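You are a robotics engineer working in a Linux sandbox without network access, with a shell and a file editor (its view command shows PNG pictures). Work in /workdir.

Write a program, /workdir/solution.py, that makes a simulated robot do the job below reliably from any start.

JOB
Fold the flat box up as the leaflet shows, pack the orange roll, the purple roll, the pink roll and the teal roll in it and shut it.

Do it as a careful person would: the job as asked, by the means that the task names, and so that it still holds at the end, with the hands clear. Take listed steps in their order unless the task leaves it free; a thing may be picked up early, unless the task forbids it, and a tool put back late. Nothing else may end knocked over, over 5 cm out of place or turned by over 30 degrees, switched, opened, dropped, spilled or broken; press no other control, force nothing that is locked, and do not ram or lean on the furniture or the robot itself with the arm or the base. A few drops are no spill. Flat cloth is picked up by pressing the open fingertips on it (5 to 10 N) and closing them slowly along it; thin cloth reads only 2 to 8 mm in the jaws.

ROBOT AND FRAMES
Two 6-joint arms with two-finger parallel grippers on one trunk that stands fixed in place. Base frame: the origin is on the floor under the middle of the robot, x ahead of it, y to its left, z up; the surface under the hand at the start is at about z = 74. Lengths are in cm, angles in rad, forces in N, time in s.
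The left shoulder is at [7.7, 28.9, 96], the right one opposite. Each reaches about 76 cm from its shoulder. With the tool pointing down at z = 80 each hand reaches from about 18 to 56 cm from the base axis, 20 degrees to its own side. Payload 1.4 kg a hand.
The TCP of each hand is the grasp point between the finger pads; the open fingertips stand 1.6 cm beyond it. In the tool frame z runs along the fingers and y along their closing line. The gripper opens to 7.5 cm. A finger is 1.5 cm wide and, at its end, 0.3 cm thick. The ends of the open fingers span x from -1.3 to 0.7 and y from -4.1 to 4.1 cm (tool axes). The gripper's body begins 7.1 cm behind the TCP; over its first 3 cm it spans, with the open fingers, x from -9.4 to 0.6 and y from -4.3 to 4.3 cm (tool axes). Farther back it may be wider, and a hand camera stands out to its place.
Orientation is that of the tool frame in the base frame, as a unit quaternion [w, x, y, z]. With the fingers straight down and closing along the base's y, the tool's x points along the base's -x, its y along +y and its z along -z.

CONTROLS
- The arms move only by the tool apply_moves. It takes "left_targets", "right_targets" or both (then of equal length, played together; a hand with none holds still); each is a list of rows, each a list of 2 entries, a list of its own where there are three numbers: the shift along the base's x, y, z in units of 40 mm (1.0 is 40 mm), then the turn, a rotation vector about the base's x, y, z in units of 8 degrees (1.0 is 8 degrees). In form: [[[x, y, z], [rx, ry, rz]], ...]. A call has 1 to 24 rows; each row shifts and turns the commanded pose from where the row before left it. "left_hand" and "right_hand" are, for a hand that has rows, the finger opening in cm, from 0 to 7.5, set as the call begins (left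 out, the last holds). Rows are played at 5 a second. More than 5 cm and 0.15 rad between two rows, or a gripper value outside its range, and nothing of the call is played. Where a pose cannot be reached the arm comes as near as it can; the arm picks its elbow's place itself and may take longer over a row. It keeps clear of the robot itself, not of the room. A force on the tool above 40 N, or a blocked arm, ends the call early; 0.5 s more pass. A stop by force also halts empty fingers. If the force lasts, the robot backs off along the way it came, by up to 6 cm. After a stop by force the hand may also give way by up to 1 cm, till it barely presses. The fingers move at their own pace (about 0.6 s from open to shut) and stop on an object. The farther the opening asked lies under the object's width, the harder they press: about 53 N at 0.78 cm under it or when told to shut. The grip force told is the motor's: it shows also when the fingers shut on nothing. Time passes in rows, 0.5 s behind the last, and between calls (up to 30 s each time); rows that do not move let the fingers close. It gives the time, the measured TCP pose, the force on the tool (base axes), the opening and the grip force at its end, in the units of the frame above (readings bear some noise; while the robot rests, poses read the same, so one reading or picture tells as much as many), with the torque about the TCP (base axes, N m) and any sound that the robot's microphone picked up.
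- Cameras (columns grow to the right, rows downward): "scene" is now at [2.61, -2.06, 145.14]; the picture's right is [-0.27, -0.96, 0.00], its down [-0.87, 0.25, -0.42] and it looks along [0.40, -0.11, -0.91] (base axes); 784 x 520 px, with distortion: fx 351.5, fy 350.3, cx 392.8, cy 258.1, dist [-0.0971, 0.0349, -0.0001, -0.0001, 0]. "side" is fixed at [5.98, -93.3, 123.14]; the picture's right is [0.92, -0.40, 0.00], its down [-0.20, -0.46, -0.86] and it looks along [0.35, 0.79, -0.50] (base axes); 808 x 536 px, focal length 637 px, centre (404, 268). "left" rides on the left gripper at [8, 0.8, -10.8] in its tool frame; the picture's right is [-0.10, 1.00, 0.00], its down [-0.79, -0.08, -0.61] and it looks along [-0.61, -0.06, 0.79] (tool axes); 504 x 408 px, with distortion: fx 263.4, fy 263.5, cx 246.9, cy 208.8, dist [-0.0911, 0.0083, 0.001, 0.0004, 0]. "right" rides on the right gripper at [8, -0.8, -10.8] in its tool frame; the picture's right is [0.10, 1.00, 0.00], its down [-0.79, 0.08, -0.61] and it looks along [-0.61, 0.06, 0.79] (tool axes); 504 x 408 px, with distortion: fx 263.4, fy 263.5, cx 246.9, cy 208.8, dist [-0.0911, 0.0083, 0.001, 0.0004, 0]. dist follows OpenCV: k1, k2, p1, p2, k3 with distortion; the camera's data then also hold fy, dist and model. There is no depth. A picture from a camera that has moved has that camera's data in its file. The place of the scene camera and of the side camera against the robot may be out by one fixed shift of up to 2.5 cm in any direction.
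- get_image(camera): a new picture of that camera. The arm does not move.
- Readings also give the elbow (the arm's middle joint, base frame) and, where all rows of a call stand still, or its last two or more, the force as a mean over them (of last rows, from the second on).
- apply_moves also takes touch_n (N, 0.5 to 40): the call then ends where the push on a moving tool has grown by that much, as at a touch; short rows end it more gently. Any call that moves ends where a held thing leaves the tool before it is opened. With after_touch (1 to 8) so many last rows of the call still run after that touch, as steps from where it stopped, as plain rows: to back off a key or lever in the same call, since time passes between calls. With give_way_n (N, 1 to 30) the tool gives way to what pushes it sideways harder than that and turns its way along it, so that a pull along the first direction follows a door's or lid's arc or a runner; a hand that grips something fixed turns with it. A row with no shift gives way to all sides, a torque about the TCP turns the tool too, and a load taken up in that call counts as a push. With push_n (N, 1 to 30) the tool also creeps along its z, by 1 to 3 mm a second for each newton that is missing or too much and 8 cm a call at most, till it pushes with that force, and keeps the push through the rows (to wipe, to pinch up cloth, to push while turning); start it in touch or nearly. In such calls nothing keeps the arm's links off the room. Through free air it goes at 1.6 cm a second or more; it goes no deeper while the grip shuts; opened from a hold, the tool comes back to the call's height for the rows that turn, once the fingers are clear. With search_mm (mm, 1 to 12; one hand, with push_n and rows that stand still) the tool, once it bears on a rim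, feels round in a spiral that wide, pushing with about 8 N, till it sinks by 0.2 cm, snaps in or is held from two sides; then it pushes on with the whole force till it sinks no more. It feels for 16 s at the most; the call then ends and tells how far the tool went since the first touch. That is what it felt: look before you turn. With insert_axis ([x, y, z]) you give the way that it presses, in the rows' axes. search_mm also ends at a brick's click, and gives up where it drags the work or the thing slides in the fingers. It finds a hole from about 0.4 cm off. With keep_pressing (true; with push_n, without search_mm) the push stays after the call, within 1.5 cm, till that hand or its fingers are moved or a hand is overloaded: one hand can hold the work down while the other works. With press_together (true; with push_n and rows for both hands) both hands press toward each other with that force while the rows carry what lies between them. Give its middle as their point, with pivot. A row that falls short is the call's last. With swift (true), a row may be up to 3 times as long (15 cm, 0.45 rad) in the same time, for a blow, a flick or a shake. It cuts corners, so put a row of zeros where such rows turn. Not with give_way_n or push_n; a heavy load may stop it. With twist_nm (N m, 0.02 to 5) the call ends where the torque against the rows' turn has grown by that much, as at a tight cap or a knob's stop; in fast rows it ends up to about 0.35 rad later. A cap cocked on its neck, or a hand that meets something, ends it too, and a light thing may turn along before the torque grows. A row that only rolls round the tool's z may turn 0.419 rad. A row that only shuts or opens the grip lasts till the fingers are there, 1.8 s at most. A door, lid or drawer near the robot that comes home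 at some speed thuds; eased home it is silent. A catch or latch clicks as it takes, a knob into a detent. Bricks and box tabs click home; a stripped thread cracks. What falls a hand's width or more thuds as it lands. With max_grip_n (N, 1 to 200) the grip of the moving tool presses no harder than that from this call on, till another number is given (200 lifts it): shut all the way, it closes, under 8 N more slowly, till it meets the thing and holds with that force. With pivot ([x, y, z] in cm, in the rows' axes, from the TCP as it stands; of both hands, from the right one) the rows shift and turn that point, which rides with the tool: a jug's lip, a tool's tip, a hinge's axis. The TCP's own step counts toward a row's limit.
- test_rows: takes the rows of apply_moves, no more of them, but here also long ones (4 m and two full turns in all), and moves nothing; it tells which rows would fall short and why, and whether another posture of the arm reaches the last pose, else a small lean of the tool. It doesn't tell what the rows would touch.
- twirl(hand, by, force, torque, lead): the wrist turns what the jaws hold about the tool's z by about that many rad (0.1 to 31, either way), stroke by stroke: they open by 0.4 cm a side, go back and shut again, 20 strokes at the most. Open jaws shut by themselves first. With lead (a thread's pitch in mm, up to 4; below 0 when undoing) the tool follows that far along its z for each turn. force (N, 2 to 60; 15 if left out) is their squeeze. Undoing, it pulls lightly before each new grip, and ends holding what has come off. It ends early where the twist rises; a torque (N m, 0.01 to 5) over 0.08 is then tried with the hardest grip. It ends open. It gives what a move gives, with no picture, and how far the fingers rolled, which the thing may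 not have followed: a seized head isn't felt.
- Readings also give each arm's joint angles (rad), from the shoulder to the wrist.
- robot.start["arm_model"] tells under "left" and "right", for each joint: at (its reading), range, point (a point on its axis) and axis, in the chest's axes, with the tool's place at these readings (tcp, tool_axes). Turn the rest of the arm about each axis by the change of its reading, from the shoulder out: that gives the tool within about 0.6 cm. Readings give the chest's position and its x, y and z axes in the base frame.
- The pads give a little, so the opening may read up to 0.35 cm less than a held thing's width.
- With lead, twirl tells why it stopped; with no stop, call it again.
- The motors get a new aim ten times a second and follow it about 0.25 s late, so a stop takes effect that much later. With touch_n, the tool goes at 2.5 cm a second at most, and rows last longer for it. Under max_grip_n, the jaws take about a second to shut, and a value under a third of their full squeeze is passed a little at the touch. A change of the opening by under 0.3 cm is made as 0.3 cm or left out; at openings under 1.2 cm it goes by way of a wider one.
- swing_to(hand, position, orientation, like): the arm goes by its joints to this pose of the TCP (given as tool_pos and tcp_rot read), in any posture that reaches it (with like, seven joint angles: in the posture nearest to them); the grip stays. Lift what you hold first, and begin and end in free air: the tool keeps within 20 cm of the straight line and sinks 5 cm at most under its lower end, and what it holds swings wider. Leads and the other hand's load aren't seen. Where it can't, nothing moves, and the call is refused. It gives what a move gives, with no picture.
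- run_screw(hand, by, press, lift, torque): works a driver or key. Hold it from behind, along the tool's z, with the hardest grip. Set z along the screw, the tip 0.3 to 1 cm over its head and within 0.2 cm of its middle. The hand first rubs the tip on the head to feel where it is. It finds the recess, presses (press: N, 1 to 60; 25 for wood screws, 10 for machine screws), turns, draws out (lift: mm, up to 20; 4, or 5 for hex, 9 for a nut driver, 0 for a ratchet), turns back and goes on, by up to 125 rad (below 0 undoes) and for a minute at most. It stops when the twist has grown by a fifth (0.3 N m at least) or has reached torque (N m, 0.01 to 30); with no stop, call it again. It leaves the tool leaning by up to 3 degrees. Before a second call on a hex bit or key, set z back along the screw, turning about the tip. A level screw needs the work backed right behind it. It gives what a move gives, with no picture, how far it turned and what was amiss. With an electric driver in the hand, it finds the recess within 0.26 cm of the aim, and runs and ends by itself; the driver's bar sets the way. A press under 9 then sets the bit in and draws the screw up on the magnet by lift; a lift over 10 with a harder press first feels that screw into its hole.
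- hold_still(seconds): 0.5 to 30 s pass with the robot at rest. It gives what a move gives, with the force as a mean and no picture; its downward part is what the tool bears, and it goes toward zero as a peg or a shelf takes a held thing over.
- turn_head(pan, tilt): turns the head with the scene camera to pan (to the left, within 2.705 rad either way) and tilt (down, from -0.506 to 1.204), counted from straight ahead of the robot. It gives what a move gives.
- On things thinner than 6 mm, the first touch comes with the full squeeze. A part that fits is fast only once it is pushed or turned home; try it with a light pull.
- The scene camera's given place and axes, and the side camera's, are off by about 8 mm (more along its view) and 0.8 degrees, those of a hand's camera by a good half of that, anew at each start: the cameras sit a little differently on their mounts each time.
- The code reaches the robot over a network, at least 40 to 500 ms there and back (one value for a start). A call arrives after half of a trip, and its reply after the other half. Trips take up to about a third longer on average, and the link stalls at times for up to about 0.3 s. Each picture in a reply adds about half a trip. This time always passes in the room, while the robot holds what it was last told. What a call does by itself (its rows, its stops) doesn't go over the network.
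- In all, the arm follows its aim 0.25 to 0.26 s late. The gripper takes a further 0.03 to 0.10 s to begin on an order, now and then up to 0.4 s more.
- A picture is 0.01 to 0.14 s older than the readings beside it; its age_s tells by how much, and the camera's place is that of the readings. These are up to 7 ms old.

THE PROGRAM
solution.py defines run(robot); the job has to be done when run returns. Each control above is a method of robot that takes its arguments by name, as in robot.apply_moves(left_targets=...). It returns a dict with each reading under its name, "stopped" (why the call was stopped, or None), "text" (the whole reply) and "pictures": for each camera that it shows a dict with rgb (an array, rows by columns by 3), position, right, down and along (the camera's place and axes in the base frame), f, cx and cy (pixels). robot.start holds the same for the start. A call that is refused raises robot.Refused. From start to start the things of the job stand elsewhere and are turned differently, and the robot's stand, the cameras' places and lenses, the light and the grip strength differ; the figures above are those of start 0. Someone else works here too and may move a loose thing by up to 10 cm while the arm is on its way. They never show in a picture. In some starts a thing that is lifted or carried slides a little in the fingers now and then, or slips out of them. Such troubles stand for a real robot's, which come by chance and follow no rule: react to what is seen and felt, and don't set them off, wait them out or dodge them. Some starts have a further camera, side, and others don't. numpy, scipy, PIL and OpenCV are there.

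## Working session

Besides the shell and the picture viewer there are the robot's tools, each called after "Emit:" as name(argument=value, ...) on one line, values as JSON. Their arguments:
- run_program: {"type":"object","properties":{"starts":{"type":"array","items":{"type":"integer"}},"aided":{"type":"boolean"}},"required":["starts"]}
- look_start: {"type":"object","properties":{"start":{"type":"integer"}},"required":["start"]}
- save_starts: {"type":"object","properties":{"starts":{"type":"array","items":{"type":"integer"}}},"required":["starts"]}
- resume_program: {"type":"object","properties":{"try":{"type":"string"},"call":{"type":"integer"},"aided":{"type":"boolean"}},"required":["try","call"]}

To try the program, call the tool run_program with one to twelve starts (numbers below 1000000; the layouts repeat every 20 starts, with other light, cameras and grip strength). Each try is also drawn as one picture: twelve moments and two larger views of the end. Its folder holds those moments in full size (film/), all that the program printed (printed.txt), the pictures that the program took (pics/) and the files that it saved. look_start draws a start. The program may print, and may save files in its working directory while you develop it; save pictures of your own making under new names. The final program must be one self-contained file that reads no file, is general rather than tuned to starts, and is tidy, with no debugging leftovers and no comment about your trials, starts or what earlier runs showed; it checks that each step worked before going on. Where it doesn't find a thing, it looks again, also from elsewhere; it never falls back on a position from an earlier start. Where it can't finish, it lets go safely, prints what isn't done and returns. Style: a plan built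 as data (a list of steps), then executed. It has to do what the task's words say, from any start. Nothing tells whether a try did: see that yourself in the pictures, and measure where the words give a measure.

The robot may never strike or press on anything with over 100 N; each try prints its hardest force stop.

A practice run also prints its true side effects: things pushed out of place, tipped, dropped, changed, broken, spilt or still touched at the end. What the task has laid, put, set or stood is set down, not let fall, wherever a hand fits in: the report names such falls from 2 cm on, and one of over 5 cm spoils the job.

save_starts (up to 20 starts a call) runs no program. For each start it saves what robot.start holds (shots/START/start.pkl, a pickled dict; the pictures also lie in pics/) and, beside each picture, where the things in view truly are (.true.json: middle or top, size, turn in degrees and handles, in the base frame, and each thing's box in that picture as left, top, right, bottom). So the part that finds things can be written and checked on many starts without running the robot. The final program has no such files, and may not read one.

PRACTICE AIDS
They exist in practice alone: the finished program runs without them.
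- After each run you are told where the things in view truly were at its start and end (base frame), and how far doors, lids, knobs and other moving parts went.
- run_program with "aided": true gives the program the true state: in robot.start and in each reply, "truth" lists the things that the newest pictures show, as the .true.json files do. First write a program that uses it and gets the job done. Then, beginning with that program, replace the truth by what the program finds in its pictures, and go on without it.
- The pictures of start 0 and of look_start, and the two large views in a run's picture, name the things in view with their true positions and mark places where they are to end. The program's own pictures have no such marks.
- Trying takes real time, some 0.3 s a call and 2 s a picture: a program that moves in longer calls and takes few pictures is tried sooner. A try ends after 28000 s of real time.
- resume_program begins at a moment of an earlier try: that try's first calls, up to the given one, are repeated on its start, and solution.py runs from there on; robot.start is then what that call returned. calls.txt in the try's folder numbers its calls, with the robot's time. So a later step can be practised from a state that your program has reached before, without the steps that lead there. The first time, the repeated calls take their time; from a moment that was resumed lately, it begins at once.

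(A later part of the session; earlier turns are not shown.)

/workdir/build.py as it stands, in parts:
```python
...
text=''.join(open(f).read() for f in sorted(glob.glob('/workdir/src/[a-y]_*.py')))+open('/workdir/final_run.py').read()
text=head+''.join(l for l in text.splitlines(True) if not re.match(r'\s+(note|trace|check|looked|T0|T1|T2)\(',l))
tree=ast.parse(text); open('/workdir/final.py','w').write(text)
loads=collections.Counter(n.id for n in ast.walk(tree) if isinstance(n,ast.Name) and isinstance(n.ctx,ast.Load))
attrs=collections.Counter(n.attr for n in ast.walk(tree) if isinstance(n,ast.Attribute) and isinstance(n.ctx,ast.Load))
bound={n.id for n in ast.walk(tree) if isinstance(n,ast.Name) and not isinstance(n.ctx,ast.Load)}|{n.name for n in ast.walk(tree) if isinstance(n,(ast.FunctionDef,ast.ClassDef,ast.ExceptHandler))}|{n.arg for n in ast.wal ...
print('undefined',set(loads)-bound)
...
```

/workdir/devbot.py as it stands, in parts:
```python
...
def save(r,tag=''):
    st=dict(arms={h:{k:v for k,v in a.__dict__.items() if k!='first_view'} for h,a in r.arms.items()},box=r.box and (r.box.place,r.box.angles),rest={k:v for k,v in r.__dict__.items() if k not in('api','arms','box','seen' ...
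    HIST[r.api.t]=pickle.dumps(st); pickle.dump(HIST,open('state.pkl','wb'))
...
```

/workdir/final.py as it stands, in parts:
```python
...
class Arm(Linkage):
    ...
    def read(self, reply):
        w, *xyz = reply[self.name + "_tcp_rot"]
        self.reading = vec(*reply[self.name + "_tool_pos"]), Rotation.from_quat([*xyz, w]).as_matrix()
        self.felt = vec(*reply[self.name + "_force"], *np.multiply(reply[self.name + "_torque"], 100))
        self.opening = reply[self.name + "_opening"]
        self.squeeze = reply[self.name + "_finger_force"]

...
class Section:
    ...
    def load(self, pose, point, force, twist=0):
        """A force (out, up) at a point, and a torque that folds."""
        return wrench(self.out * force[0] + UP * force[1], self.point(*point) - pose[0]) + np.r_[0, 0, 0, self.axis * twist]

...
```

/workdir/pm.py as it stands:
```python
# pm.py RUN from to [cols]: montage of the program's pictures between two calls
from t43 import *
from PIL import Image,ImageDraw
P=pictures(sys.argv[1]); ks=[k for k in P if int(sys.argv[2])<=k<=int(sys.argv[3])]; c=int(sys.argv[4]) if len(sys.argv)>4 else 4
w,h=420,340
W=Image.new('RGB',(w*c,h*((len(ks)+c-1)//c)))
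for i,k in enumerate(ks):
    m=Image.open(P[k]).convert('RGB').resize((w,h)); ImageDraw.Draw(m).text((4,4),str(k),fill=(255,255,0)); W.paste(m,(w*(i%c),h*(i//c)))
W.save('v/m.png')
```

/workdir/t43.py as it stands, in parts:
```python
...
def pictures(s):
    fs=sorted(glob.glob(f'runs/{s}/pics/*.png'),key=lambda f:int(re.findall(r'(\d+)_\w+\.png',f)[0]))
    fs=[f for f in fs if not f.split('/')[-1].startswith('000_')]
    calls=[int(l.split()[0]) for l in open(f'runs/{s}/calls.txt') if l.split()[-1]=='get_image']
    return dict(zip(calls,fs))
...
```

View /workdir/v/m.png

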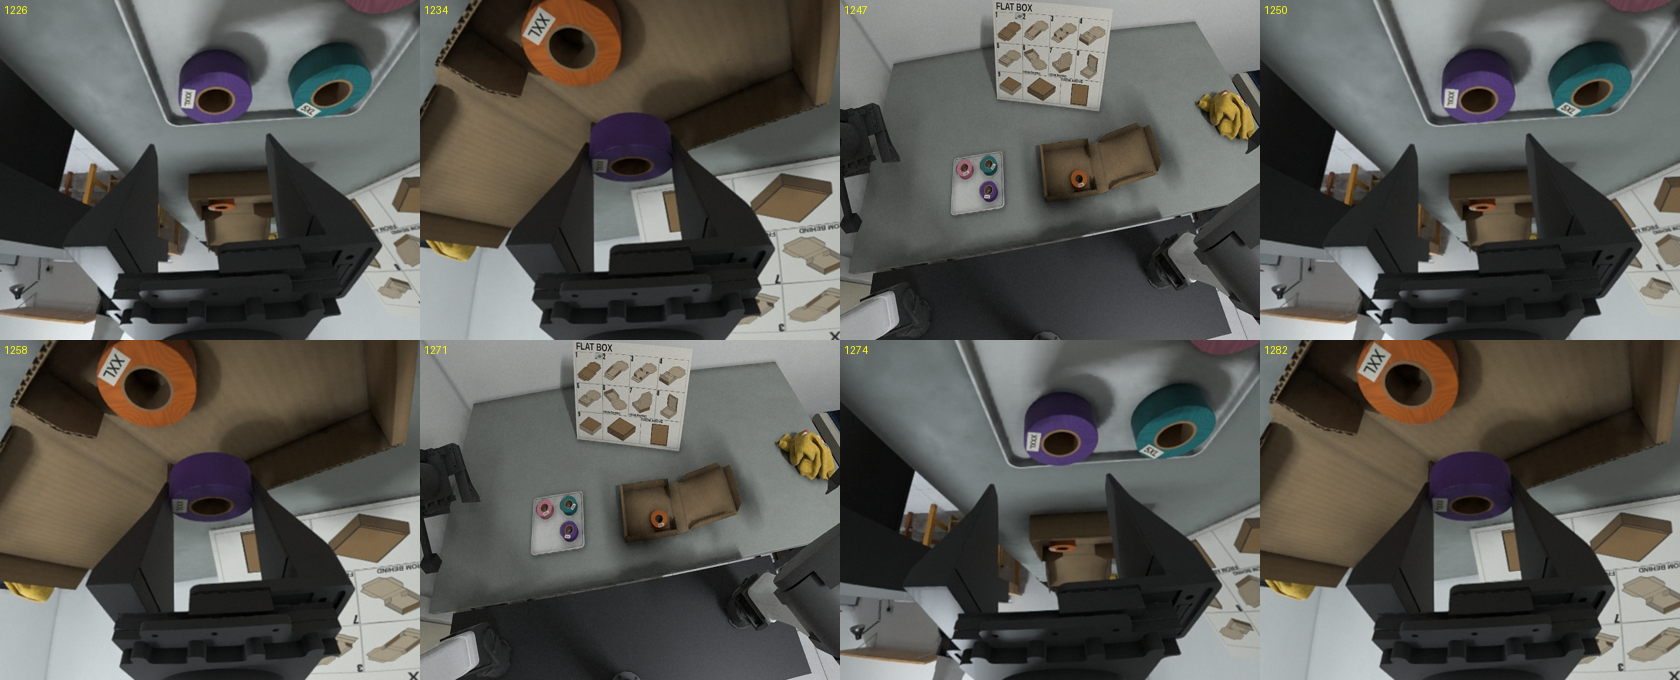

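```bash
cd /workdir && python3 pm.py 121_start108 1455 1780 5; cat src/h_lid.py src/i_slide.py
```

```text
# ---------------------------------------------------------------- the back wall and the lid
# The lid has no catch. The flap is creased only so far that it still springs against the inner wall, which holds the lid.

LID_CREASE, FLAP_CREASE = -12.58, -28.85
SPRUNG_LID, AJAR, TUCKING = 40, 60, 70
CAGE, TUCK_DEPTH = 5, 2      # the jaws' opening round the lid's corner, and the depth of the front fingertip
STYLES = [(lean, flip) for lean in range(-40, 41, 10) for flip in (1, -1)]
RAISED, SHUT = {"back wall": 22, "lid": 1, "flap": 57}, {"back wall": 87, "lid": 94, "flap": 85}
FLAP_OVER, FLAP_REST = vec(112), vec(58)


def flap_grip(cut):
    """The roll with which the flap's edge is taken, and how deep."""
    roll = np.clip(cut.rests[0] - 40, -25, 0)
    return roll, pinch_depth(cut, roll)


def lid_lifting(cut, depth, most, back=0):
    """The poses of a hand that holds the flap, as the back wall rises to the angle most."""
    box, pose = cut.robot.box, cut.pinch(FLAP_REST, FLAP_REST[0] - 90, depth, back)[0]
    return [carried(pose, box, box.folded({"back wall": wall, "lid": min(wall / 2, 12)}), "lid") for wall in np.arange(0, most + 1, 7.)]


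def plan_back(robot):
    cuts = [cut for cut in sections(robot, ["flap"]) if cut.arm.name == "right"]
    roll, depth = flap_grip(cuts[0])

    def rate(cut):
        poses = [cut.pinch(cut.rests, roll, depth, back)[0] for back in (6, 0)] + [cut.pinch(FLAP_OVER, FLAP_OVER[0] - 90, depth)[0]]
        rooms = [cut.room(poses + lid_lifting(cut, depth, 63, back), 3, also=family("back wall")) for back in (0, 4)]
        cut.most = 7 * (np.argmax(np.r_[np.min(rooms, 0), -1] < 0) - 4)
        return cut.most - abs(cut.lean) / 4 - abs(cut.along)

    _, cut = best_of(cuts, rate)
    for most in range(cut.most, 42, -7):
        poses = lid_lifting(cut, depth, most)[::-2] + lid_lifting(cut, depth, most - 28, 4)[-1:]
        hold = base_hold(robot, cut.arm, poses, 8, (1, 4))
        if hold is not None:
            return (most - 35) / 20, (cut, most, hold)
    return 0, None


def raise_back(robot):
    """Pinch the flap's raised edge, crease the flap, and stand the lid and the back wall up by it."""
    cut, most, hold = planned(robot, plan_back)
    arm, (roll, depth) = cut.arm, flap_grip(cut)
    note("back", arm.name, cut.along, cut.lean, cut.flip, most, round(depth, 1))
    brace(robot, robot.other(arm), hold, 8)
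    take_edge(robot, cut, roll, depth, vec(90 + roll), 3)
    over = steer(robot, cut, vec(90 + roll), FLAP_OVER, depth, 3, wait=2)
    steer(robot, cut, over, FLAP_REST, depth, 0)
    path, away = lid_lifting(cut, depth, most), lid_lifting(cut, depth, most, 4)
    for i in range(0, len(path), 4):
        robot.move(arm, *path[i:i + 4], swing=4, wait=1)
    wall = springs_back_to(most) - 5
    back = int(wall / 7)
    robot.move(arm, *path[:back - 1:-1], swing=4, wait=1)
    robot.move(arm, grip=3, wait=3)
    robot.move(arm, away[back], step=1.2)
    robot.box = robot.box.folded({**RAISED, "back wall": wall - 3})
    let_go(robot)
    return arm


def on_lid(box, wall, lid, along, roll, lean, flip, gap=0):
    """The open hand behind the lid with its front fingertip along from the lid's crease, and the load that closes the lid."""
    box = box.folded({"back wall": wall, "lid": lid})
    gap += max(0, (WIDTH["lid"] - along) * np.tan(np.radians(110 - wall - lid - roll)))
    tip = box.on("lid", (0, LID_CREASE - along, -HALF - gap))
    pose = placed(tip, tool(box.R[:, 1], roll, lean, flip), (.55 * np.sign(lean * flip), flip * (WIDE / 2 + HALF), TIP))
    return pose, wrench(box.turns[NAMES.index("lid")][:, 2] * 18 / along * (wall > 85), tip - pose[0])


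def astride_back(lid):
    """The wall's and the lid's angles, the front fingertip's place and the roll, with the rear fingertip on the back wall."""
    alongs = np.arange(4, 9, .02)
    spans = vec(.2, 1.4) + alongs[:, None] * heading(90 - lid) + HALF * heading(180 - lid)
    i = np.abs(np.linalg.norm(spans, axis=1) - WIDE - HALF).argmin()
    return 90, lid, alongs[i], np.degrees(np.arctan2(spans[i, 1], spans[i, 0]))


def on_corner(box, lid, flap, depth, lean, flip, gap=0):
    """The hand round the lid's front corner: one fingertip on the lid, the other against the flap, depth lower down."""
    tilt = np.degrees(np.arcsin(depth / CAGE))
    down = (depth - HALF + HALF * cos(flap)) / sin(flap)
    past = max(down - WIDTH["flap"], 0)
    out = (down - past) * cos(flap) + HALF * sin(flap) - past * sin(flap) * sin(tilt) / cos(tilt)
    tip = box.folded({"lid": lid + 90 - box.angles["back wall"]}).on("lid", (0, FLAP_CREASE - out - gap, depth - HALF))
    return placed(tip, tool(-box.R[:, 1], tilt + lid - 90, lean, flip), (.55 * np.sign(lean * flip), -flip * CAGE / 2, TIP))


def sweep(box, style):
    """The poses and loads of the hand that stands the back wall up and brings the lid down, from clear of the lid on."""
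    wall, lid, forward = box.angles["back wall"], box.angles["lid"], box.R[:, 1]
    if lid > SPRUNG_LID:        # a lid that has been down gives way too easily, so the rear finger has to push the wall
        (p, R), _ = on_lid(box, *astride_back(45), *style)
        path = [((p - back * forward, R), wrench(max(5 - 2 * back, 0) * forward)) for back in (7, 4, 2, 1, 0)]
    else:
        first = min(lid, 10)
        stages = [(a, first, np.interp(a + first, (15, 45), (15.2, 14)), 35) for a in np.linspace(min(wall, 60) - 5, 88, 7)]
        stages += [(90, a, np.interp(a, (12, 50), (14, 5.5)), 33) for a in np.linspace(first + 6, 52, 8)]
        stages = [stage for stage in stages if stage[0] + stage[1] > wall + lid - 20]
        (p, R), _ = on_lid(box, *stages[0], *style, .5)
        p = p + UP * max(0, TABLE + 1 - (p + R @ vec(0, -style[1] * WIDE / 2, TIP))[2])
        path = [((p, R), np.zeros(6))] + [on_lid(box, *stage, *style) for stage in stages[1:]]
    p, R = path[0][0]
    return [((p - 5 * R[:, 2], R), np.zeros(6))] + path + [on_lid(box, *astride_back(AJAR), *style)]


def tucking_poses(box, style):
    ready = on_corner(box, AJAR + 2, box.angles["flap"], 2.5, *style, .6)
    stages = (TUCKING, 55, 1.6), (TUCKING, 115, TUCK_DEPTH), (85, 120, TUCK_DEPTH), (90, 90, -.1)
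    return [lifted(ready, 2.5)] + [on_corner(box, *stage, *style) for stage in stages]


def plan_tuck(robot, backer):
    """The style of the left hand that tucks the flap in, while the right arm is at the joints backer."""
    arm, shut = robot.arms["left"], robot.box.folded({"back wall": 90, "lid": 90})

    def rate(style):
        poses = tucking_poses(robot.box.folded({"back wall": 90}), style)
        room = min(merit(robot, arm, poses, CAGE, box=shut, other=False), merit(robot, arm, poses[:4], CAGE, box=shut, other=backer[None]) + .3)
        return min(room, 1) * (1.8 - abs(style[0]) / 50)

    return best_of(STYLES, rate)


def plan_lid(robot):
    """The styles of the hands that sweep the lid down and tuck the flap in, and the pose in which the left one stops the box."""
    arm, helper, box = robot.arms["right"], robot.arms["left"], robot.box
    shape = box if box.angles["lid"] > SPRUNG_LID else box.folded(RAISED)

    def poses(style):
        return [pose for pose, _ in sweep(box, style)]

    def rate(style):
        return min(1, merit(robot, arm, poses(style), box=shape, other=False)) * (1.8 - abs(style[0]) / 50)

    rating, style = best_of(STYLES, rate)
    if rating <= 0:
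        return 0, None
    q, later = joints_of(arm, poses(style)[::-3]), [box.folded({"back wall": 90, "lid": a}) for a in (45, AJAR, AJAR + 8)]
    other_rating, other_style = plan_tuck(robot, q[0])
    stop = brace_pose(robot, helper, [(x, 9.5, 2.6) for x in (0, -3, 3)], q, 0, later) if other_rating > 0 else None
    return min(rating, other_rating) * (stop is not None), (style, other_style, stop)


def lower_lid(robot, style, stop):
    """With the left hand as a stop before the box, the right one stands the back wall up and brings the lid most of the way down."""
    arm, helper = robot.arms["right"], robot.arms["left"]
    note("shut", style, ((stop[0] + TIP * stop[1][:, 2] - robot.box.origin) @ robot.box.R).round(1), (stop[1][:, 2] @ robot.box.R).round(1))
    before = stop[0] + 1.5 * robot.box.R[:, 1], stop[1]
    robot.make_way(helper, [stop, lifted(stop, 6)])
    robot.travel(helper, lifted(before, 5), 0)
    robot.move(helper, before, stop, step=1, wait=1)
    wall, lid = (robot.box.angles[name] for name in ("back wall", "lid"))
    if wall + lid < 60:
        robot.travel(arm, placed(robot.box.at((0, -26, 19)), tool(robot.box.R[:, 1], 25, *style)), WIDE)
        robot.look(arm.name, {"back wall": (wall - 20, wall + 15), "lid": (lid - 12, lid + 12)})
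    path = sweep(robot.box, style)
    robot.travel(arm, path[0][0], WIDE)
    for pose, load in path[1:]:
        robot.move(arm, pose, load=load, step=.8, wait=1)
    forward = robot.box.R[:, 1]
    robot.move(arm, load=load + wrench(4 * forward), wait=4)
    gap = np.clip((arm.now[0] - pose[0] + TIP * (arm.now[1] - pose[1])[:, 2]) @ forward, .5, 2.2)
    robot.move(arm, (pose[0] + gap * forward, pose[1]), load=load + wrench(forward), wait=3)
    robot.box = Box(robot.box.place + (gap - .5) * forward, {**robot.box.angles, "back wall": 90, "lid": AJAR + 2})
    robot.move(helper, lifted(before, 1), (before[0] + robot.box.R @ vec(0, 2, 4), stop[1]), step=1)


def tuck_flap(robot, style):
    """The left hand pushes the flap under the lid and lowers it in behind the inner wall, while the right one backs the box."""
    backer, arm = robot.arms["right"], robot.arms["left"]
    flap, forward = np.clip(robot.box.angles["flap"], 40, 58), robot.box.R[:, 1]
    robot.move(arm, lifted(on_corner(robot.box, max(robot.box.angles["lid"], AJAR - 3), flap, 2.3, *style, .6), .5), step=.8, wait=1)
    robot.settle(arm, .35, 2)
    backing = backer.pose(backer.goal)[1] @ vec(0, 0, TIP) - forward * WIDE / 2

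    def go(lid, flap, depth, gap, push, press):
        """How far above its aim the rear fingertip stays."""
        trace(round(lid), round(flap), depth, round(push, 1), round(press, 1))
        goal, rear = on_corner(robot.box, lid, flap, depth, *style, gap), vec(0, style[1] * CAGE / 2, TIP)
        inward, down = robot.box.folded({"lid": lid}).turns[NAMES.index("lid")].T[1:]
        loads = {"left": wrench(push * inward, goal[1] @ (rear * vec(1, -1, 1))) + wrench(press * down, goal[1] @ rear),
                 "right": wrench(.7 * push * forward, backing)}
        paths = {"left": np.linspace(arm.goal, arm.joints(*goal), 5)[1:], "right": [backer.goal]}
        robot.play(paths, None, loads, wait=1)
        return (arm.now[0] - goal[0] + (arm.now[1] - goal[1]) @ rear)[2]

    press, stages = 0, [(flap, 1.6, .6, 0), (68, 1.9, 0, .8), (78, TUCK_DEPTH, -.1, 1.8), (88, TUCK_DEPTH, -.2, 2.8)]
    for push, beyond in ((4.3, .55), (5.5, .8), (6.8, 1.1)):
        for stage in stages + [(100, TUCK_DEPTH, -beyond, force) for force in (push - .8, push)]:
            press = np.clip(press + np.clip(1.5 * go(TUCKING, *stage, press), -1, 1), -4, 3)
        go(76, 100, TUCK_DEPTH, -beyond, push, press + 1)
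        tucked = go(82, 100, TUCK_DEPTH, -beyond, push, press + 2.5) < .35 and go(85, 100, 1.1, -beyond, push, press + 3.5) < .9
        if tucked:
            for force in (6, 9, 1):
                go(88, 90, -.1, 0, 0, force)
            break
        stages = []     # the flap's edge stands on the wall top, so it has to be pushed further under
        go(77, 100, TUCK_DEPTH, -beyond, push, press)
    else:
        go(TUCKING, flap, 1.6, .6, 0, 0)
    robot.rise(arm, 7)
    robot.box = robot.box.folded({"lid": 88, "flap": 86} if tucked else {"lid": TUCKING, "flap": flap})
    return tucked


def shut_lid(robot):
    arm = robot.arms["left"]
    sweeping, style, stop = planned(robot, plan_lid)
    lower_lid(robot, sweeping, stop)
    tucked = False
    for tries in itertools.count():
        robot.travel(arm, tucking_poses(robot.box, style)[0], CAGE)
        robot.look(arm.name, {"lid": (AJAR - 15, 92), "flap": (40, 90)}, 1)
        check(robot, f"tuck {style}")
        if tucked and robot.box.angles["back wall"] + robot.box.angles["lid"] > 165:
            break
        if tries == 3:
            raise Failed("the flap does not go in")
        tucked = tuck_flap(robot, style)
    robot.move(robot.arms["right"], wait=2)
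    robot.rise(robot.arms["right"], 8)
    robot.box = robot.box.folded(SHUT)


# ---------------------------------------------------------------- sliding the box to where the arms can work on it

PLACES = np.array([(x, y, angle) for x in np.arange(30, 44, 1.5) for y in range(-32, -5, 2) for angle in range(-45, 21, 5)])
PRESSED = {"left": (("inner wall", 15), ("front wall", 10.6), ("base", 4), ("base", 0)),
           "right": (("flap", -30.3), ("lid", -26), ("lid", -19))}


def table_room(robot, box):
    """How far the card stays from the tray and the leaflet."""
    owners = EDGE_OWNERS[::6]
    points = np.einsum("nij,nj->ni", box.turns[owners], EDGE_POINTS[::6]) + box.shifts[owners]
    low = points[points[:, 2] < TRAY_TOP + 2]
    rolls = [place for place in robot.rolls.values() if not in_box(robot.box, place)]
    gaps = [np.linalg.norm(low[:, :2] - place, axis=1).min() - TRAY_REACH for place in robot.tray + rolls]
    return min(gaps + [leaflet_distance(points, *robot.leaflet).min() - 2])


def stages_to(box, place, count):
    return [Box(box.place + (place - box.place) * share, box.angles) for share in np.linspace(0, 1, count + 1)]


def apart(a, b):
    """How far apart two places are, with 3 degrees for a cm."""
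    return np.linalg.norm((np.asarray(a) - b) * [1, 1, 1 / 3], axis=-1)


def lies_flat(box, name, y):
    return box.on(name, (0, y, 0))[2] < TABLE + HALF + .2


def sliding_holds(robot, place, both):
    """Where the hands press the card to slide it; None if they cannot."""
    box, later, holds, partner = robot.box, stages_to(robot.box, place, 2)[1:], {}, False
    alone = [[(x, 8.3, WALL_TOP) if robot.packed else (x, y) for x in (0, -3, 3)] for y in (0, -4)]
    for name in ("right", "left"):
        arm = robot.arms[name]
        rows = [[(x, y) for x in (0, -4, 4)] for panel, y in PRESSED[name] if lies_flat(box, panel, y)] if both else alone
        poses = (brace_pose(robot, arm, row, partner, 6, later) for row in rows)
        pose = next((pose for pose in poses if pose is not None), None)
        if pose is not None:
            holds[name] = pose
            partner = joints_of(arm, [carried(pose, box, each, "base") for each in later[:1]])
        if len(holds) == 1 + both:
            return holds
    return None


def slide(robot, place):
    """Press the card with the fingertips and slide it: with both hands where it has to turn."""
    let_go(robot)
    holds = abs(place[2] - robot.box.place[2]) > 4 and sliding_holds(robot, place, True)
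    if not holds:
        place = vec(*place[:2], robot.box.place[2])
        holds = sliding_holds(robot, place, False)
    if not holds:
        raise Failed("no way to slide the box")
    note("slide", robot.box.place.round(1), place, {n: ((p + TIP * R[:, 2] - robot.box.origin) @ robot.box.R).round(0) for n, (p, R) in holds.items()})
    arms, before = [robot.arms[name] for name in holds], robot.box
    robot.make_way(arms[0], [lifted(carried(holds[arms[0].name], before, box, "base"), 3) for box in stages_to(before, place, 2)])
    for arm in arms:
        robot.travel(arm, lifted(holds[arm.name], 5), 0)
    robot.look(arms[0].name)
    boxes = stages_to(robot.box, place, 1 + int(apart(place, before.place) / .45))
    paths, loads = {}, {}
    for arm in arms:
        pose = carried(holds[arm.name], before, robot.box, "base")
        pose = lifted(pose, robot.land(arm, pose, 1))
        poses = [carried(pose, robot.box, box, "base") for box in boxes]
        paths[arm.name] = joints_of(arm, poses)
        loads[arm.name] = wrench(2 * unit(poses[-1][0] - pose[0]) - 6 * UP, TIP * pose[1][:, 2])
        robot.move(arm, pose, load=wrench(-6 * UP, TIP * pose[1][:, 2]), wait=2)
    robot.play(paths, loads=loads, wait=3)
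    robot.box = boxes[-1]
    robot.play({arm.name: [arm.goal] for arm in arms}, wait=3)
    for arm in arms:
        robot.rise(arm, 8)
    robot.look(arms[0].name, slid=2)
    robot.rolls.update({colour: robot.box.at((*before.local(place), 0))[:2] for colour, place in robot.rolls.items() if in_box(before, place)})


def suitability(robot, place, needs, floor=0):
    """The lowest rating among plans with the box at a place. Each need gives the creases' angles, a planner and its arguments."""
    imagined, lowest = copy.copy(robot), 1
    if place[0] < NEAREST:
        return 0
    imagined.bracing = None
    for angles, planner, *arguments in needs:
        imagined.box = Box(place, {**robot.box.angles, **angles})
        lowest = min(lowest, planner(imagined, *arguments)[0])
        if lowest <= floor:
            break
    return lowest


def best_place(robot, needs, wished, floor):
    """The free place that suits these needs best, if one is better than floor. The search spreads from a wished place."""
    box, places = robot.box, PLACES.copy()
    if not lies_flat(box, "lid", -26):
        places[:, 2] = box.place[2]
    tried, best, cramped = np.array([box.place]), (floor, None), min(table_room(robot, box), 0) - .3
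    for place in places[np.argsort(apart(places, wished) + .3 * apart(places, box.place))]:
        spacing = 1.4 + len(tried) / 25
        if apart(tried, place).min() < spacing or table_room(robot, Box(place, box.angles)) < 0:
            continue
        if min(table_room(robot, each) for each in stages_to(box, place, 5)[1:-1]) < cramped:
            continue
        tried = np.vstack([tried, place])
        best = max(best, (suitability(robot, place, needs, best[0]), place), key=lambda pair: pair[0])
        if best[0] >= 1.1 - len(tried) / 100 - .1 or len(tried) > 70:
            break
    return best


def make_room(robot, needs, wished=None, enough=.85):
    """Slide the box to where the coming moves go well, unless they do where it is."""
    rating = suitability(robot, robot.box.place, needs)
    if rating >= enough:
        return
    best, place = best_place(robot, needs, robot.box.place if wished is None else wished, max(rating, 0) * 1.2)
    note("room", [need[1].__name__ for need in needs], round(rating, 2), round(best, 2), place)
    for _ in range(3 if place is not None else 0):
        slide(robot, place)
        if apart(robot.box.place, place) < 1.2 or suitability(robot, robot.box.place, needs) >= .8 * best:
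            break


def planned(robot, planner, *arguments):
    """The plan for a move; where there is hardly one, the box is slid first."""
    rating, plan = planner(robot, *arguments)
    if rating < .15 or robot.box.place[0] < NEAREST:
        make_room(robot, [({}, planner, *arguments)])
        rating, plan = planner(robot, *arguments)
    if rating <= 0:
        raise Failed("the arms cannot reach the box as they need to")
    return plan
```

View /workdir/v/m.png

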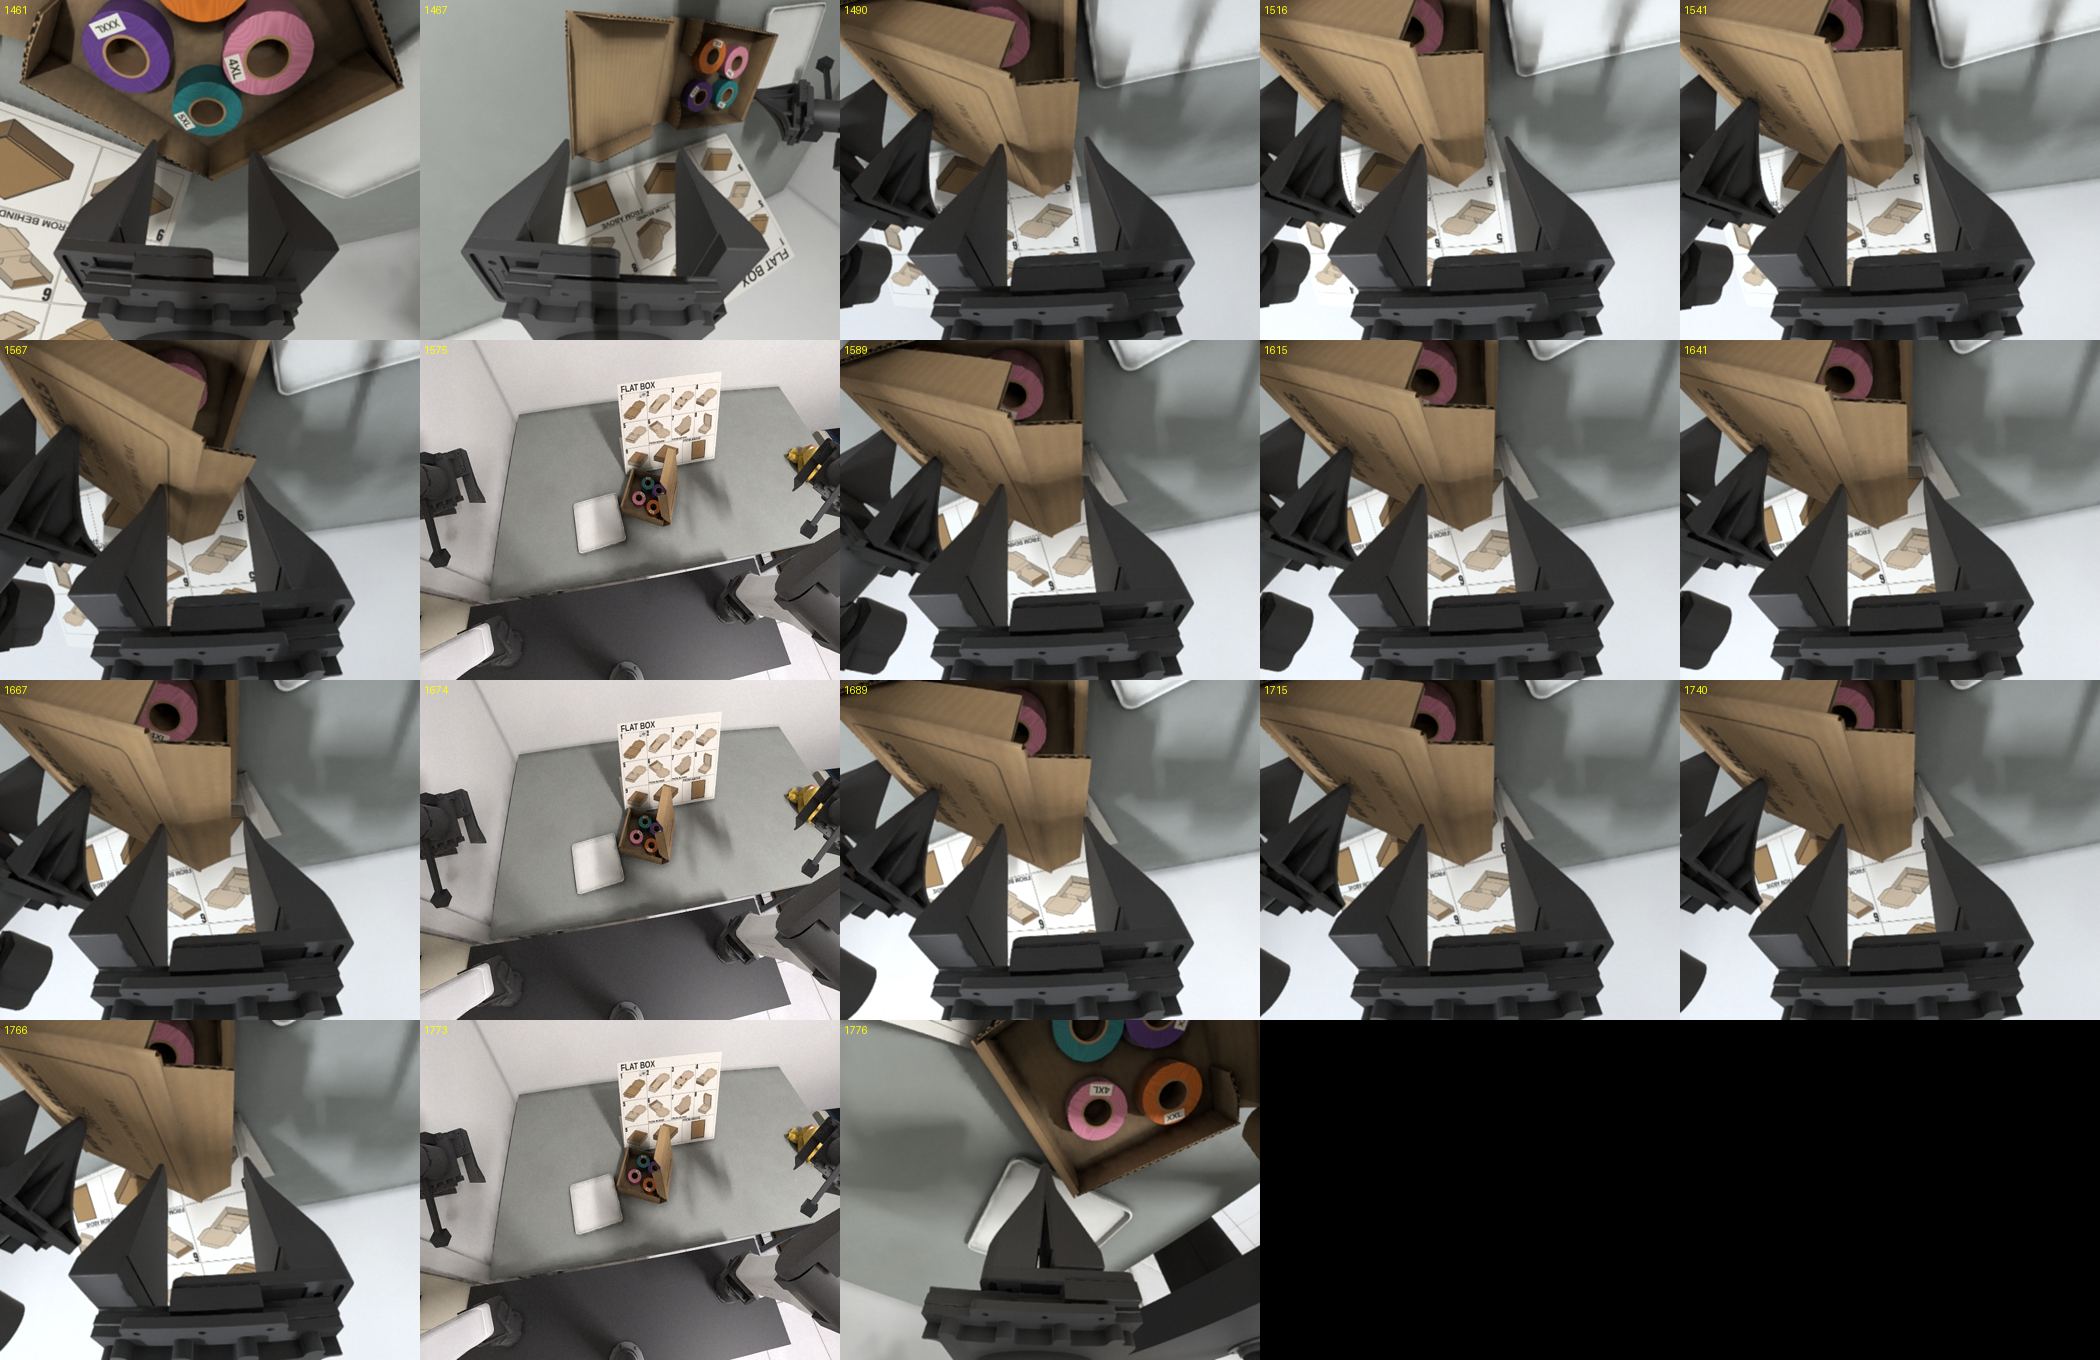

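```bash
cd /workdir && python3 - <<'E'
from t43 import *
from PIL import Image,ImageDraw
P=pictures('121_start108'); items=[(P[k],f'108 {k}') for k in (1467,1490,1516)]
im=[Image.open(f).convert('RGB').resize((560,453)) for f,_ in items]
im.append(Image.open(P[1575]).convert('RGB').crop((320,130,560,324)).resize((560,453),Image.LANCZOS)); items.append((0,'108 1575'))
for s in ('102','106'):
    Q=pictures('121_start'+s); ks=[k for k in Q if 'left' in Q[k]][-2:]
    for k in ks[:1]: im.append(Image.open(Q[k]).convert('RGB').resize((560,453))); items.append((0,f'{s} {k}'))
W=Image.new('RGB',(560*3,453*2))
for i,m in enumerate(im): ImageDraw.Draw(m).text((4,4),items[i][1],fill=(255,255,0)); W.paste(m,(560*(i%3),453*(i//3)))
W.save('v/m.png')
for s in sorted(glob.glob('runs/121_start*')):
    Q=pictures(s[5:]); ks=list(Q); print(s[-3:],' '.join(f"{k}{Q[k].split('_')[-1][0]}" for k in ks[-14:]))
E
ls runs/121_start108/film
```

```text
101 1228l 1234l 1241l 1246r 1254r 1262r 1268r 1291l 1309l 1316s 1320s 1335l 1351l 1358s
102 1211r 1218r 1222l 1224l 1226l 1233l 1241l 1246r 1253r 1261r 1267r 1290l 1308l 1316s
103 1365l 1368l 1375l 1383l 1386l 1393l 1401l 1403l 1410l 1417l 1422r 1445l 1462l 1470s
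105 1058l 1063r 1070r 1078r 1082l 1089l 1097l 1102r 1109r 1117r 1123r 1146l 1169l 1177s
106 1117l 1122r 1128r 1135r 1139l 1146l 1155l 1159r 1165r 1172r 1179r 1202l 1219l 1226s
108 2037r 2039r 2053r 2055r 2069r 2072r 2086r 2088r 2102r 2104r 2118r 2123s 2126r 2141r
110 1040l 1045r 1052r 1060r 1064l 1070l 1077l 1082r 1088r 1096r 1102r 1125l 1142l 1150s
112 1089r 1091r 1097r 1104r 1108l 1115l 1122l 1127r 1133r 1140r 1146r 1169l 1187l 1195s
115 1124r 1132r 1139r 1141r 1147r 1155r 1161r 1183l 1205l 1212s 1216s 1231l 1249l 1257s
116 1231r 1233r 1239r 1246r 1250l 1257l 1265l 1270r 1276r 1284r 1290r 1313l 1331l 1339s
117 208s 210s 214s 216s 218s 220s 224s 226s 228s 230s 234s 236s 238s 240s
118 1226l 1234l 1247s 1250l 1258l 1271s 1274l 1282l 1295s 1298l 1305l 1317s 1320l 1330l
00_0s.png
01_99s.png
02_206s.png
03_515s.png
04_897s.png
05_1369s.png
06_1881s.png
07_2529s.png
08_3111s.png
09_3553s.png
10_3937s.png
11_4453s.png
```

View /workdir/v/m.png

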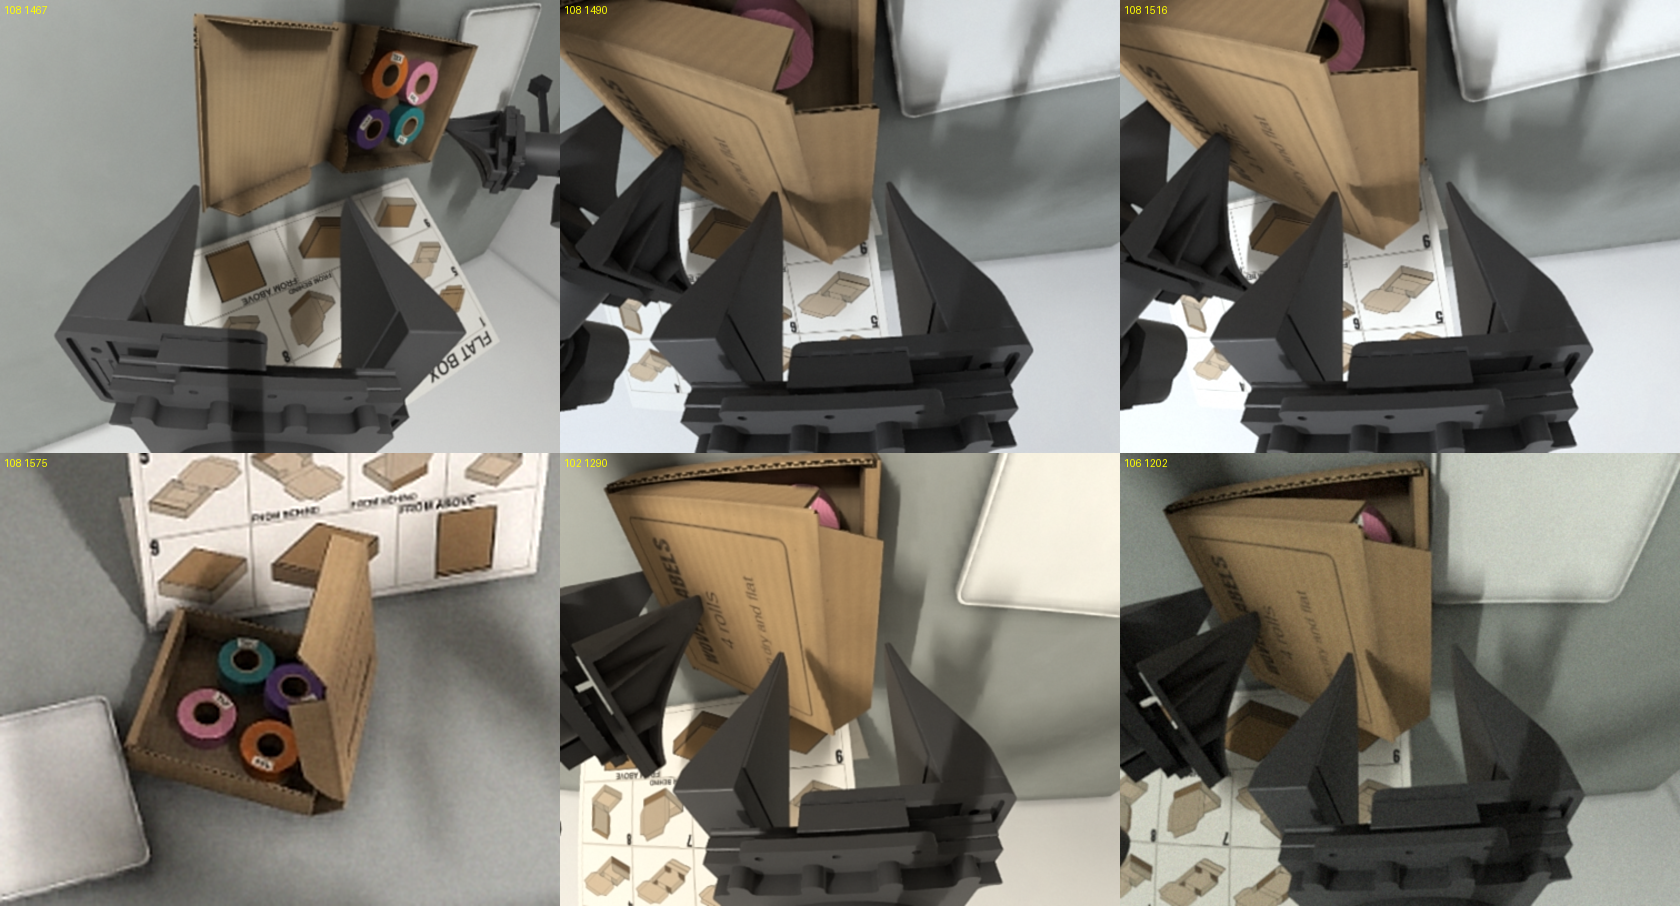

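```bash
cd /workdir && for d in runs/11[0-6]_start*; do if grep -q " tuck (" $d/notes.txt 2>/dev/null; then python3 - $d <<'E'
import sys,re
L=open(sys.argv[1]+'/notes.txt').read().split('\n')
t=[l for l in L if ' tuck (' in l]; sh=[l for l in L if l.startswith('shut (')]
print(sys.argv[1][5:].replace('start',''),re.findall(r'\(.*?\)',sh[0])[0].replace(' ',''),' '.join(sorted({re.findall(r'\(.*?\)',x)[0].replace(' ','') for x in t})),re.findall(r'B\S+',t[0])[0],'tucks',len(t)-len(sh),'sweeps',len(sh))
E
fi; done | sort -k3,3 | column -c 200; python3 - <<'E'
import json,glob,numpy as np
from t43 import *
for s,k in (('108',1490),('101',1291),('101',1335),('115',1183),('105',1146),('102',1290),('103',1445),('106',1202),('110',1125),('112',1169),('116',1313)):
    j=json.load(open(pictures('121_start'+s)[k][:-3]+'json')); print(s,k,np.round(j['position'],1),np.round(j['along'],2),np.round(j['right'],2))
E
```

```text
108 1490 [28.9 -7.3 93.7] [ 0.91 -0.12 -0.39] [0.14 0.99 0.02]
101 1291 [27.6 -5.5 98.5] [ 0.72 -0.01 -0.69] [0.04 1.   0.03]
101 1335 [28.3 -5.2 98.5] [ 0.73 -0.01 -0.69] [0.04 1.   0.03]
115 1183 [28.2 -4.2 98.5] [ 0.7   0.02 -0.72] [0.04 1.   0.07]
105 1146 [ 27.1  -7.2 100.3] [ 0.66 -0.1  -0.74] [ 0.05  0.99 -0.09]
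102 1290 [29.  -4.4 98.3] [ 0.74 -0.08 -0.67] [ 0.04  1.   -0.08]
103 1445 [29.7 -3.9 98.1] [ 0.74 -0.13 -0.66] [ 0.14  0.99 -0.04]
106 1202 [29.1 -2.6 98.3] [ 0.73 -0.1  -0.67] [ 0.11  0.99 -0.02]
110 1125 [27.6 -5.2 97.7] [ 0.77 -0.2  -0.61] [ 0.24  0.97 -0.01]
112 1169 [29.1 -5.  98.4] [ 0.76 -0.14 -0.64] [ 0.14  0.99 -0.04]
116 1313 [28.8 -5.4 98.5] [ 0.73 -0.11 -0.67] [ 0.05  0.99 -0.1 ]bash: column: command not found
```

```bash
cd /workdir && cat > tu.py <<'E'
import sys,re,glob
o=[]
for d in sorted(glob.glob(sys.argv[1])):
    try: L=open(d+'/notes.txt').read().split('\n')
    except OSError: continue
    t=[l for l in L if ' tuck (' in l]; sh=[l for l in L if l.startswith('shut (')]
    if t and sh: o.append((' '.join(sorted({re.findall(r'\(.*?\)',x)[0].replace(' ','') for x in t})),d[5:].replace('start',''),re.findall(r'\(.*?\)',sh[0])[0].replace(' ',''),re.findall(r'B\S+',t[0])[0],'t%d'%(len(t)-len(sh)),'s%d'%len(sh)))
o.sort()
for i in range(0,len(o),3): print(' | '.join(' '.join(x).ljust(46) for x in o[i:i+3]))
E
python3 tu.py 'runs/11[0-6]_start*'; python3 pm.py 121_start108 1140 1400 5
```

```text
(0,-1) 110_9 (0,1) B38,-10,0 t1 s1             | (10,-1) 110_0 (0,1) B37,-13,-6 t0 s2           | (10,-1) 110_1 (-10,1) B40,-13,2 t4 s1         
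(10,-1) 110_16 (-10,1) B41,-11,1 t1 s1         | (10,-1) 110_5 (0,1) B38,-13,-5 t1 s1           | (10,-1) 110_6 (0,1) B40,-10,-3 t0 s1          
(10,-1) 112_22 (-10,1) B42,-12,3 t1 s1         | (10,-1) 112_23 (-10,1) B42,-12,-2 t2 s1        | (10,-1) 112_24 (0,1) B40,-11,-3 t1 s1         
(10,-1) 112_27 (0,1) B40,-10,-2 t1 s1          | (10,-1) 112_30 (-10,1) B39,-12,-2 t1 s1        | (10,-1) 112_32 (-20,1) B41,-10,5 t2 s1        
(10,-1) 112_34 (-10,1) B40,-12,-1 t1 s1        | (10,-1) 112_39 (0,1) B41,-12,-1 t0 s2          | (10,-1) 113_40 (0,1) B38,-12,-7 t2 s1         
(10,-1) 113_43 (0,1) B39,-12,-2 t2 s1          | (10,-1) 113_45 (-10,1) B38,-12,-13 t1 s1       | (10,-1) 113_46 (-10,1) B41,-10,-8 t1 s1       
(10,-1) 113_49 (0,1) B38,-11,-2 t2 s1          | (10,-1) 113_52 (0,1) B40,-12,-3 t1 s1          | (10,-1) 113_56 (-10,1) B41,-11,-3 t1 s1       
(10,-1) 113_57 (-20,1) B42,-9,6 t9 s3          | (10,-1) 113_58 (0,1) B38,-12,-7 t2 s1          | (10,-1) 114_61 (-10,1) B38,-13,5 t1 s1        
(10,-1) 114_76 (0,1) B41,-12,-8 t1 s1          | (10,-1) 114_77 (-10,1) B39,-12,-1 t1 s1        | (10,-1) 116_80 (0,1) B39,-10,-4 t1 s1         
(10,-1) 116_84 (-10,1) B39,-12,-4 t1 s1        | (10,-1) 116_87 (-10,1) B41,-11,1 t1 s1         | (10,-1) 116_89 (0,1) B40,-10,-1 t1 s1         
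(10,-1) 116_90 (0,1) B39,-9,-8 t1 s1           | (10,-1) 116_92 (-10,1) B40,-11,-8 t1 s1        | (10,-1) 116_94 (0,1) B39,-10,-3 t1 s1         
(10,-1) 116_99 (0,1) B40,-11,-3 t1 s1          | (10,-1) (20,-1) 113_48 (0,1) B39,-16,-8 t6 s2  | (20,-1) 112_28 (-20,1) B44,-13,8 t0 s1        
(20,-1) 112_33 (0,1) B38,-17,-11 t1 s1         | (20,-1) 113_41 (-10,1) B38,-13,-3 t1 s1        | (20,-1) 113_55 (-10,1) B42,-12,-7 t2 s1       
(20,-1) 114_62 (-30,1) B46,-7,11 t3 s1         | (20,-1) 114_68 (0,1) B41,-15,-7 t1 s1          | (20,-1) 114_75 (0,1) B43,-10,0 t1 s1          
(20,-1) 116_91 (0,1) B40,-14,-11 t1 s1         | (20,-1) 116_93 (-10,1) B38,-17,-8 t1 s1        | (20,-1) 116_98 (-10,1) B41,-12,-6 t1 s1       
(30,-1) 114_63 (-10,1) B40,-17,-11 t1 s1      
```

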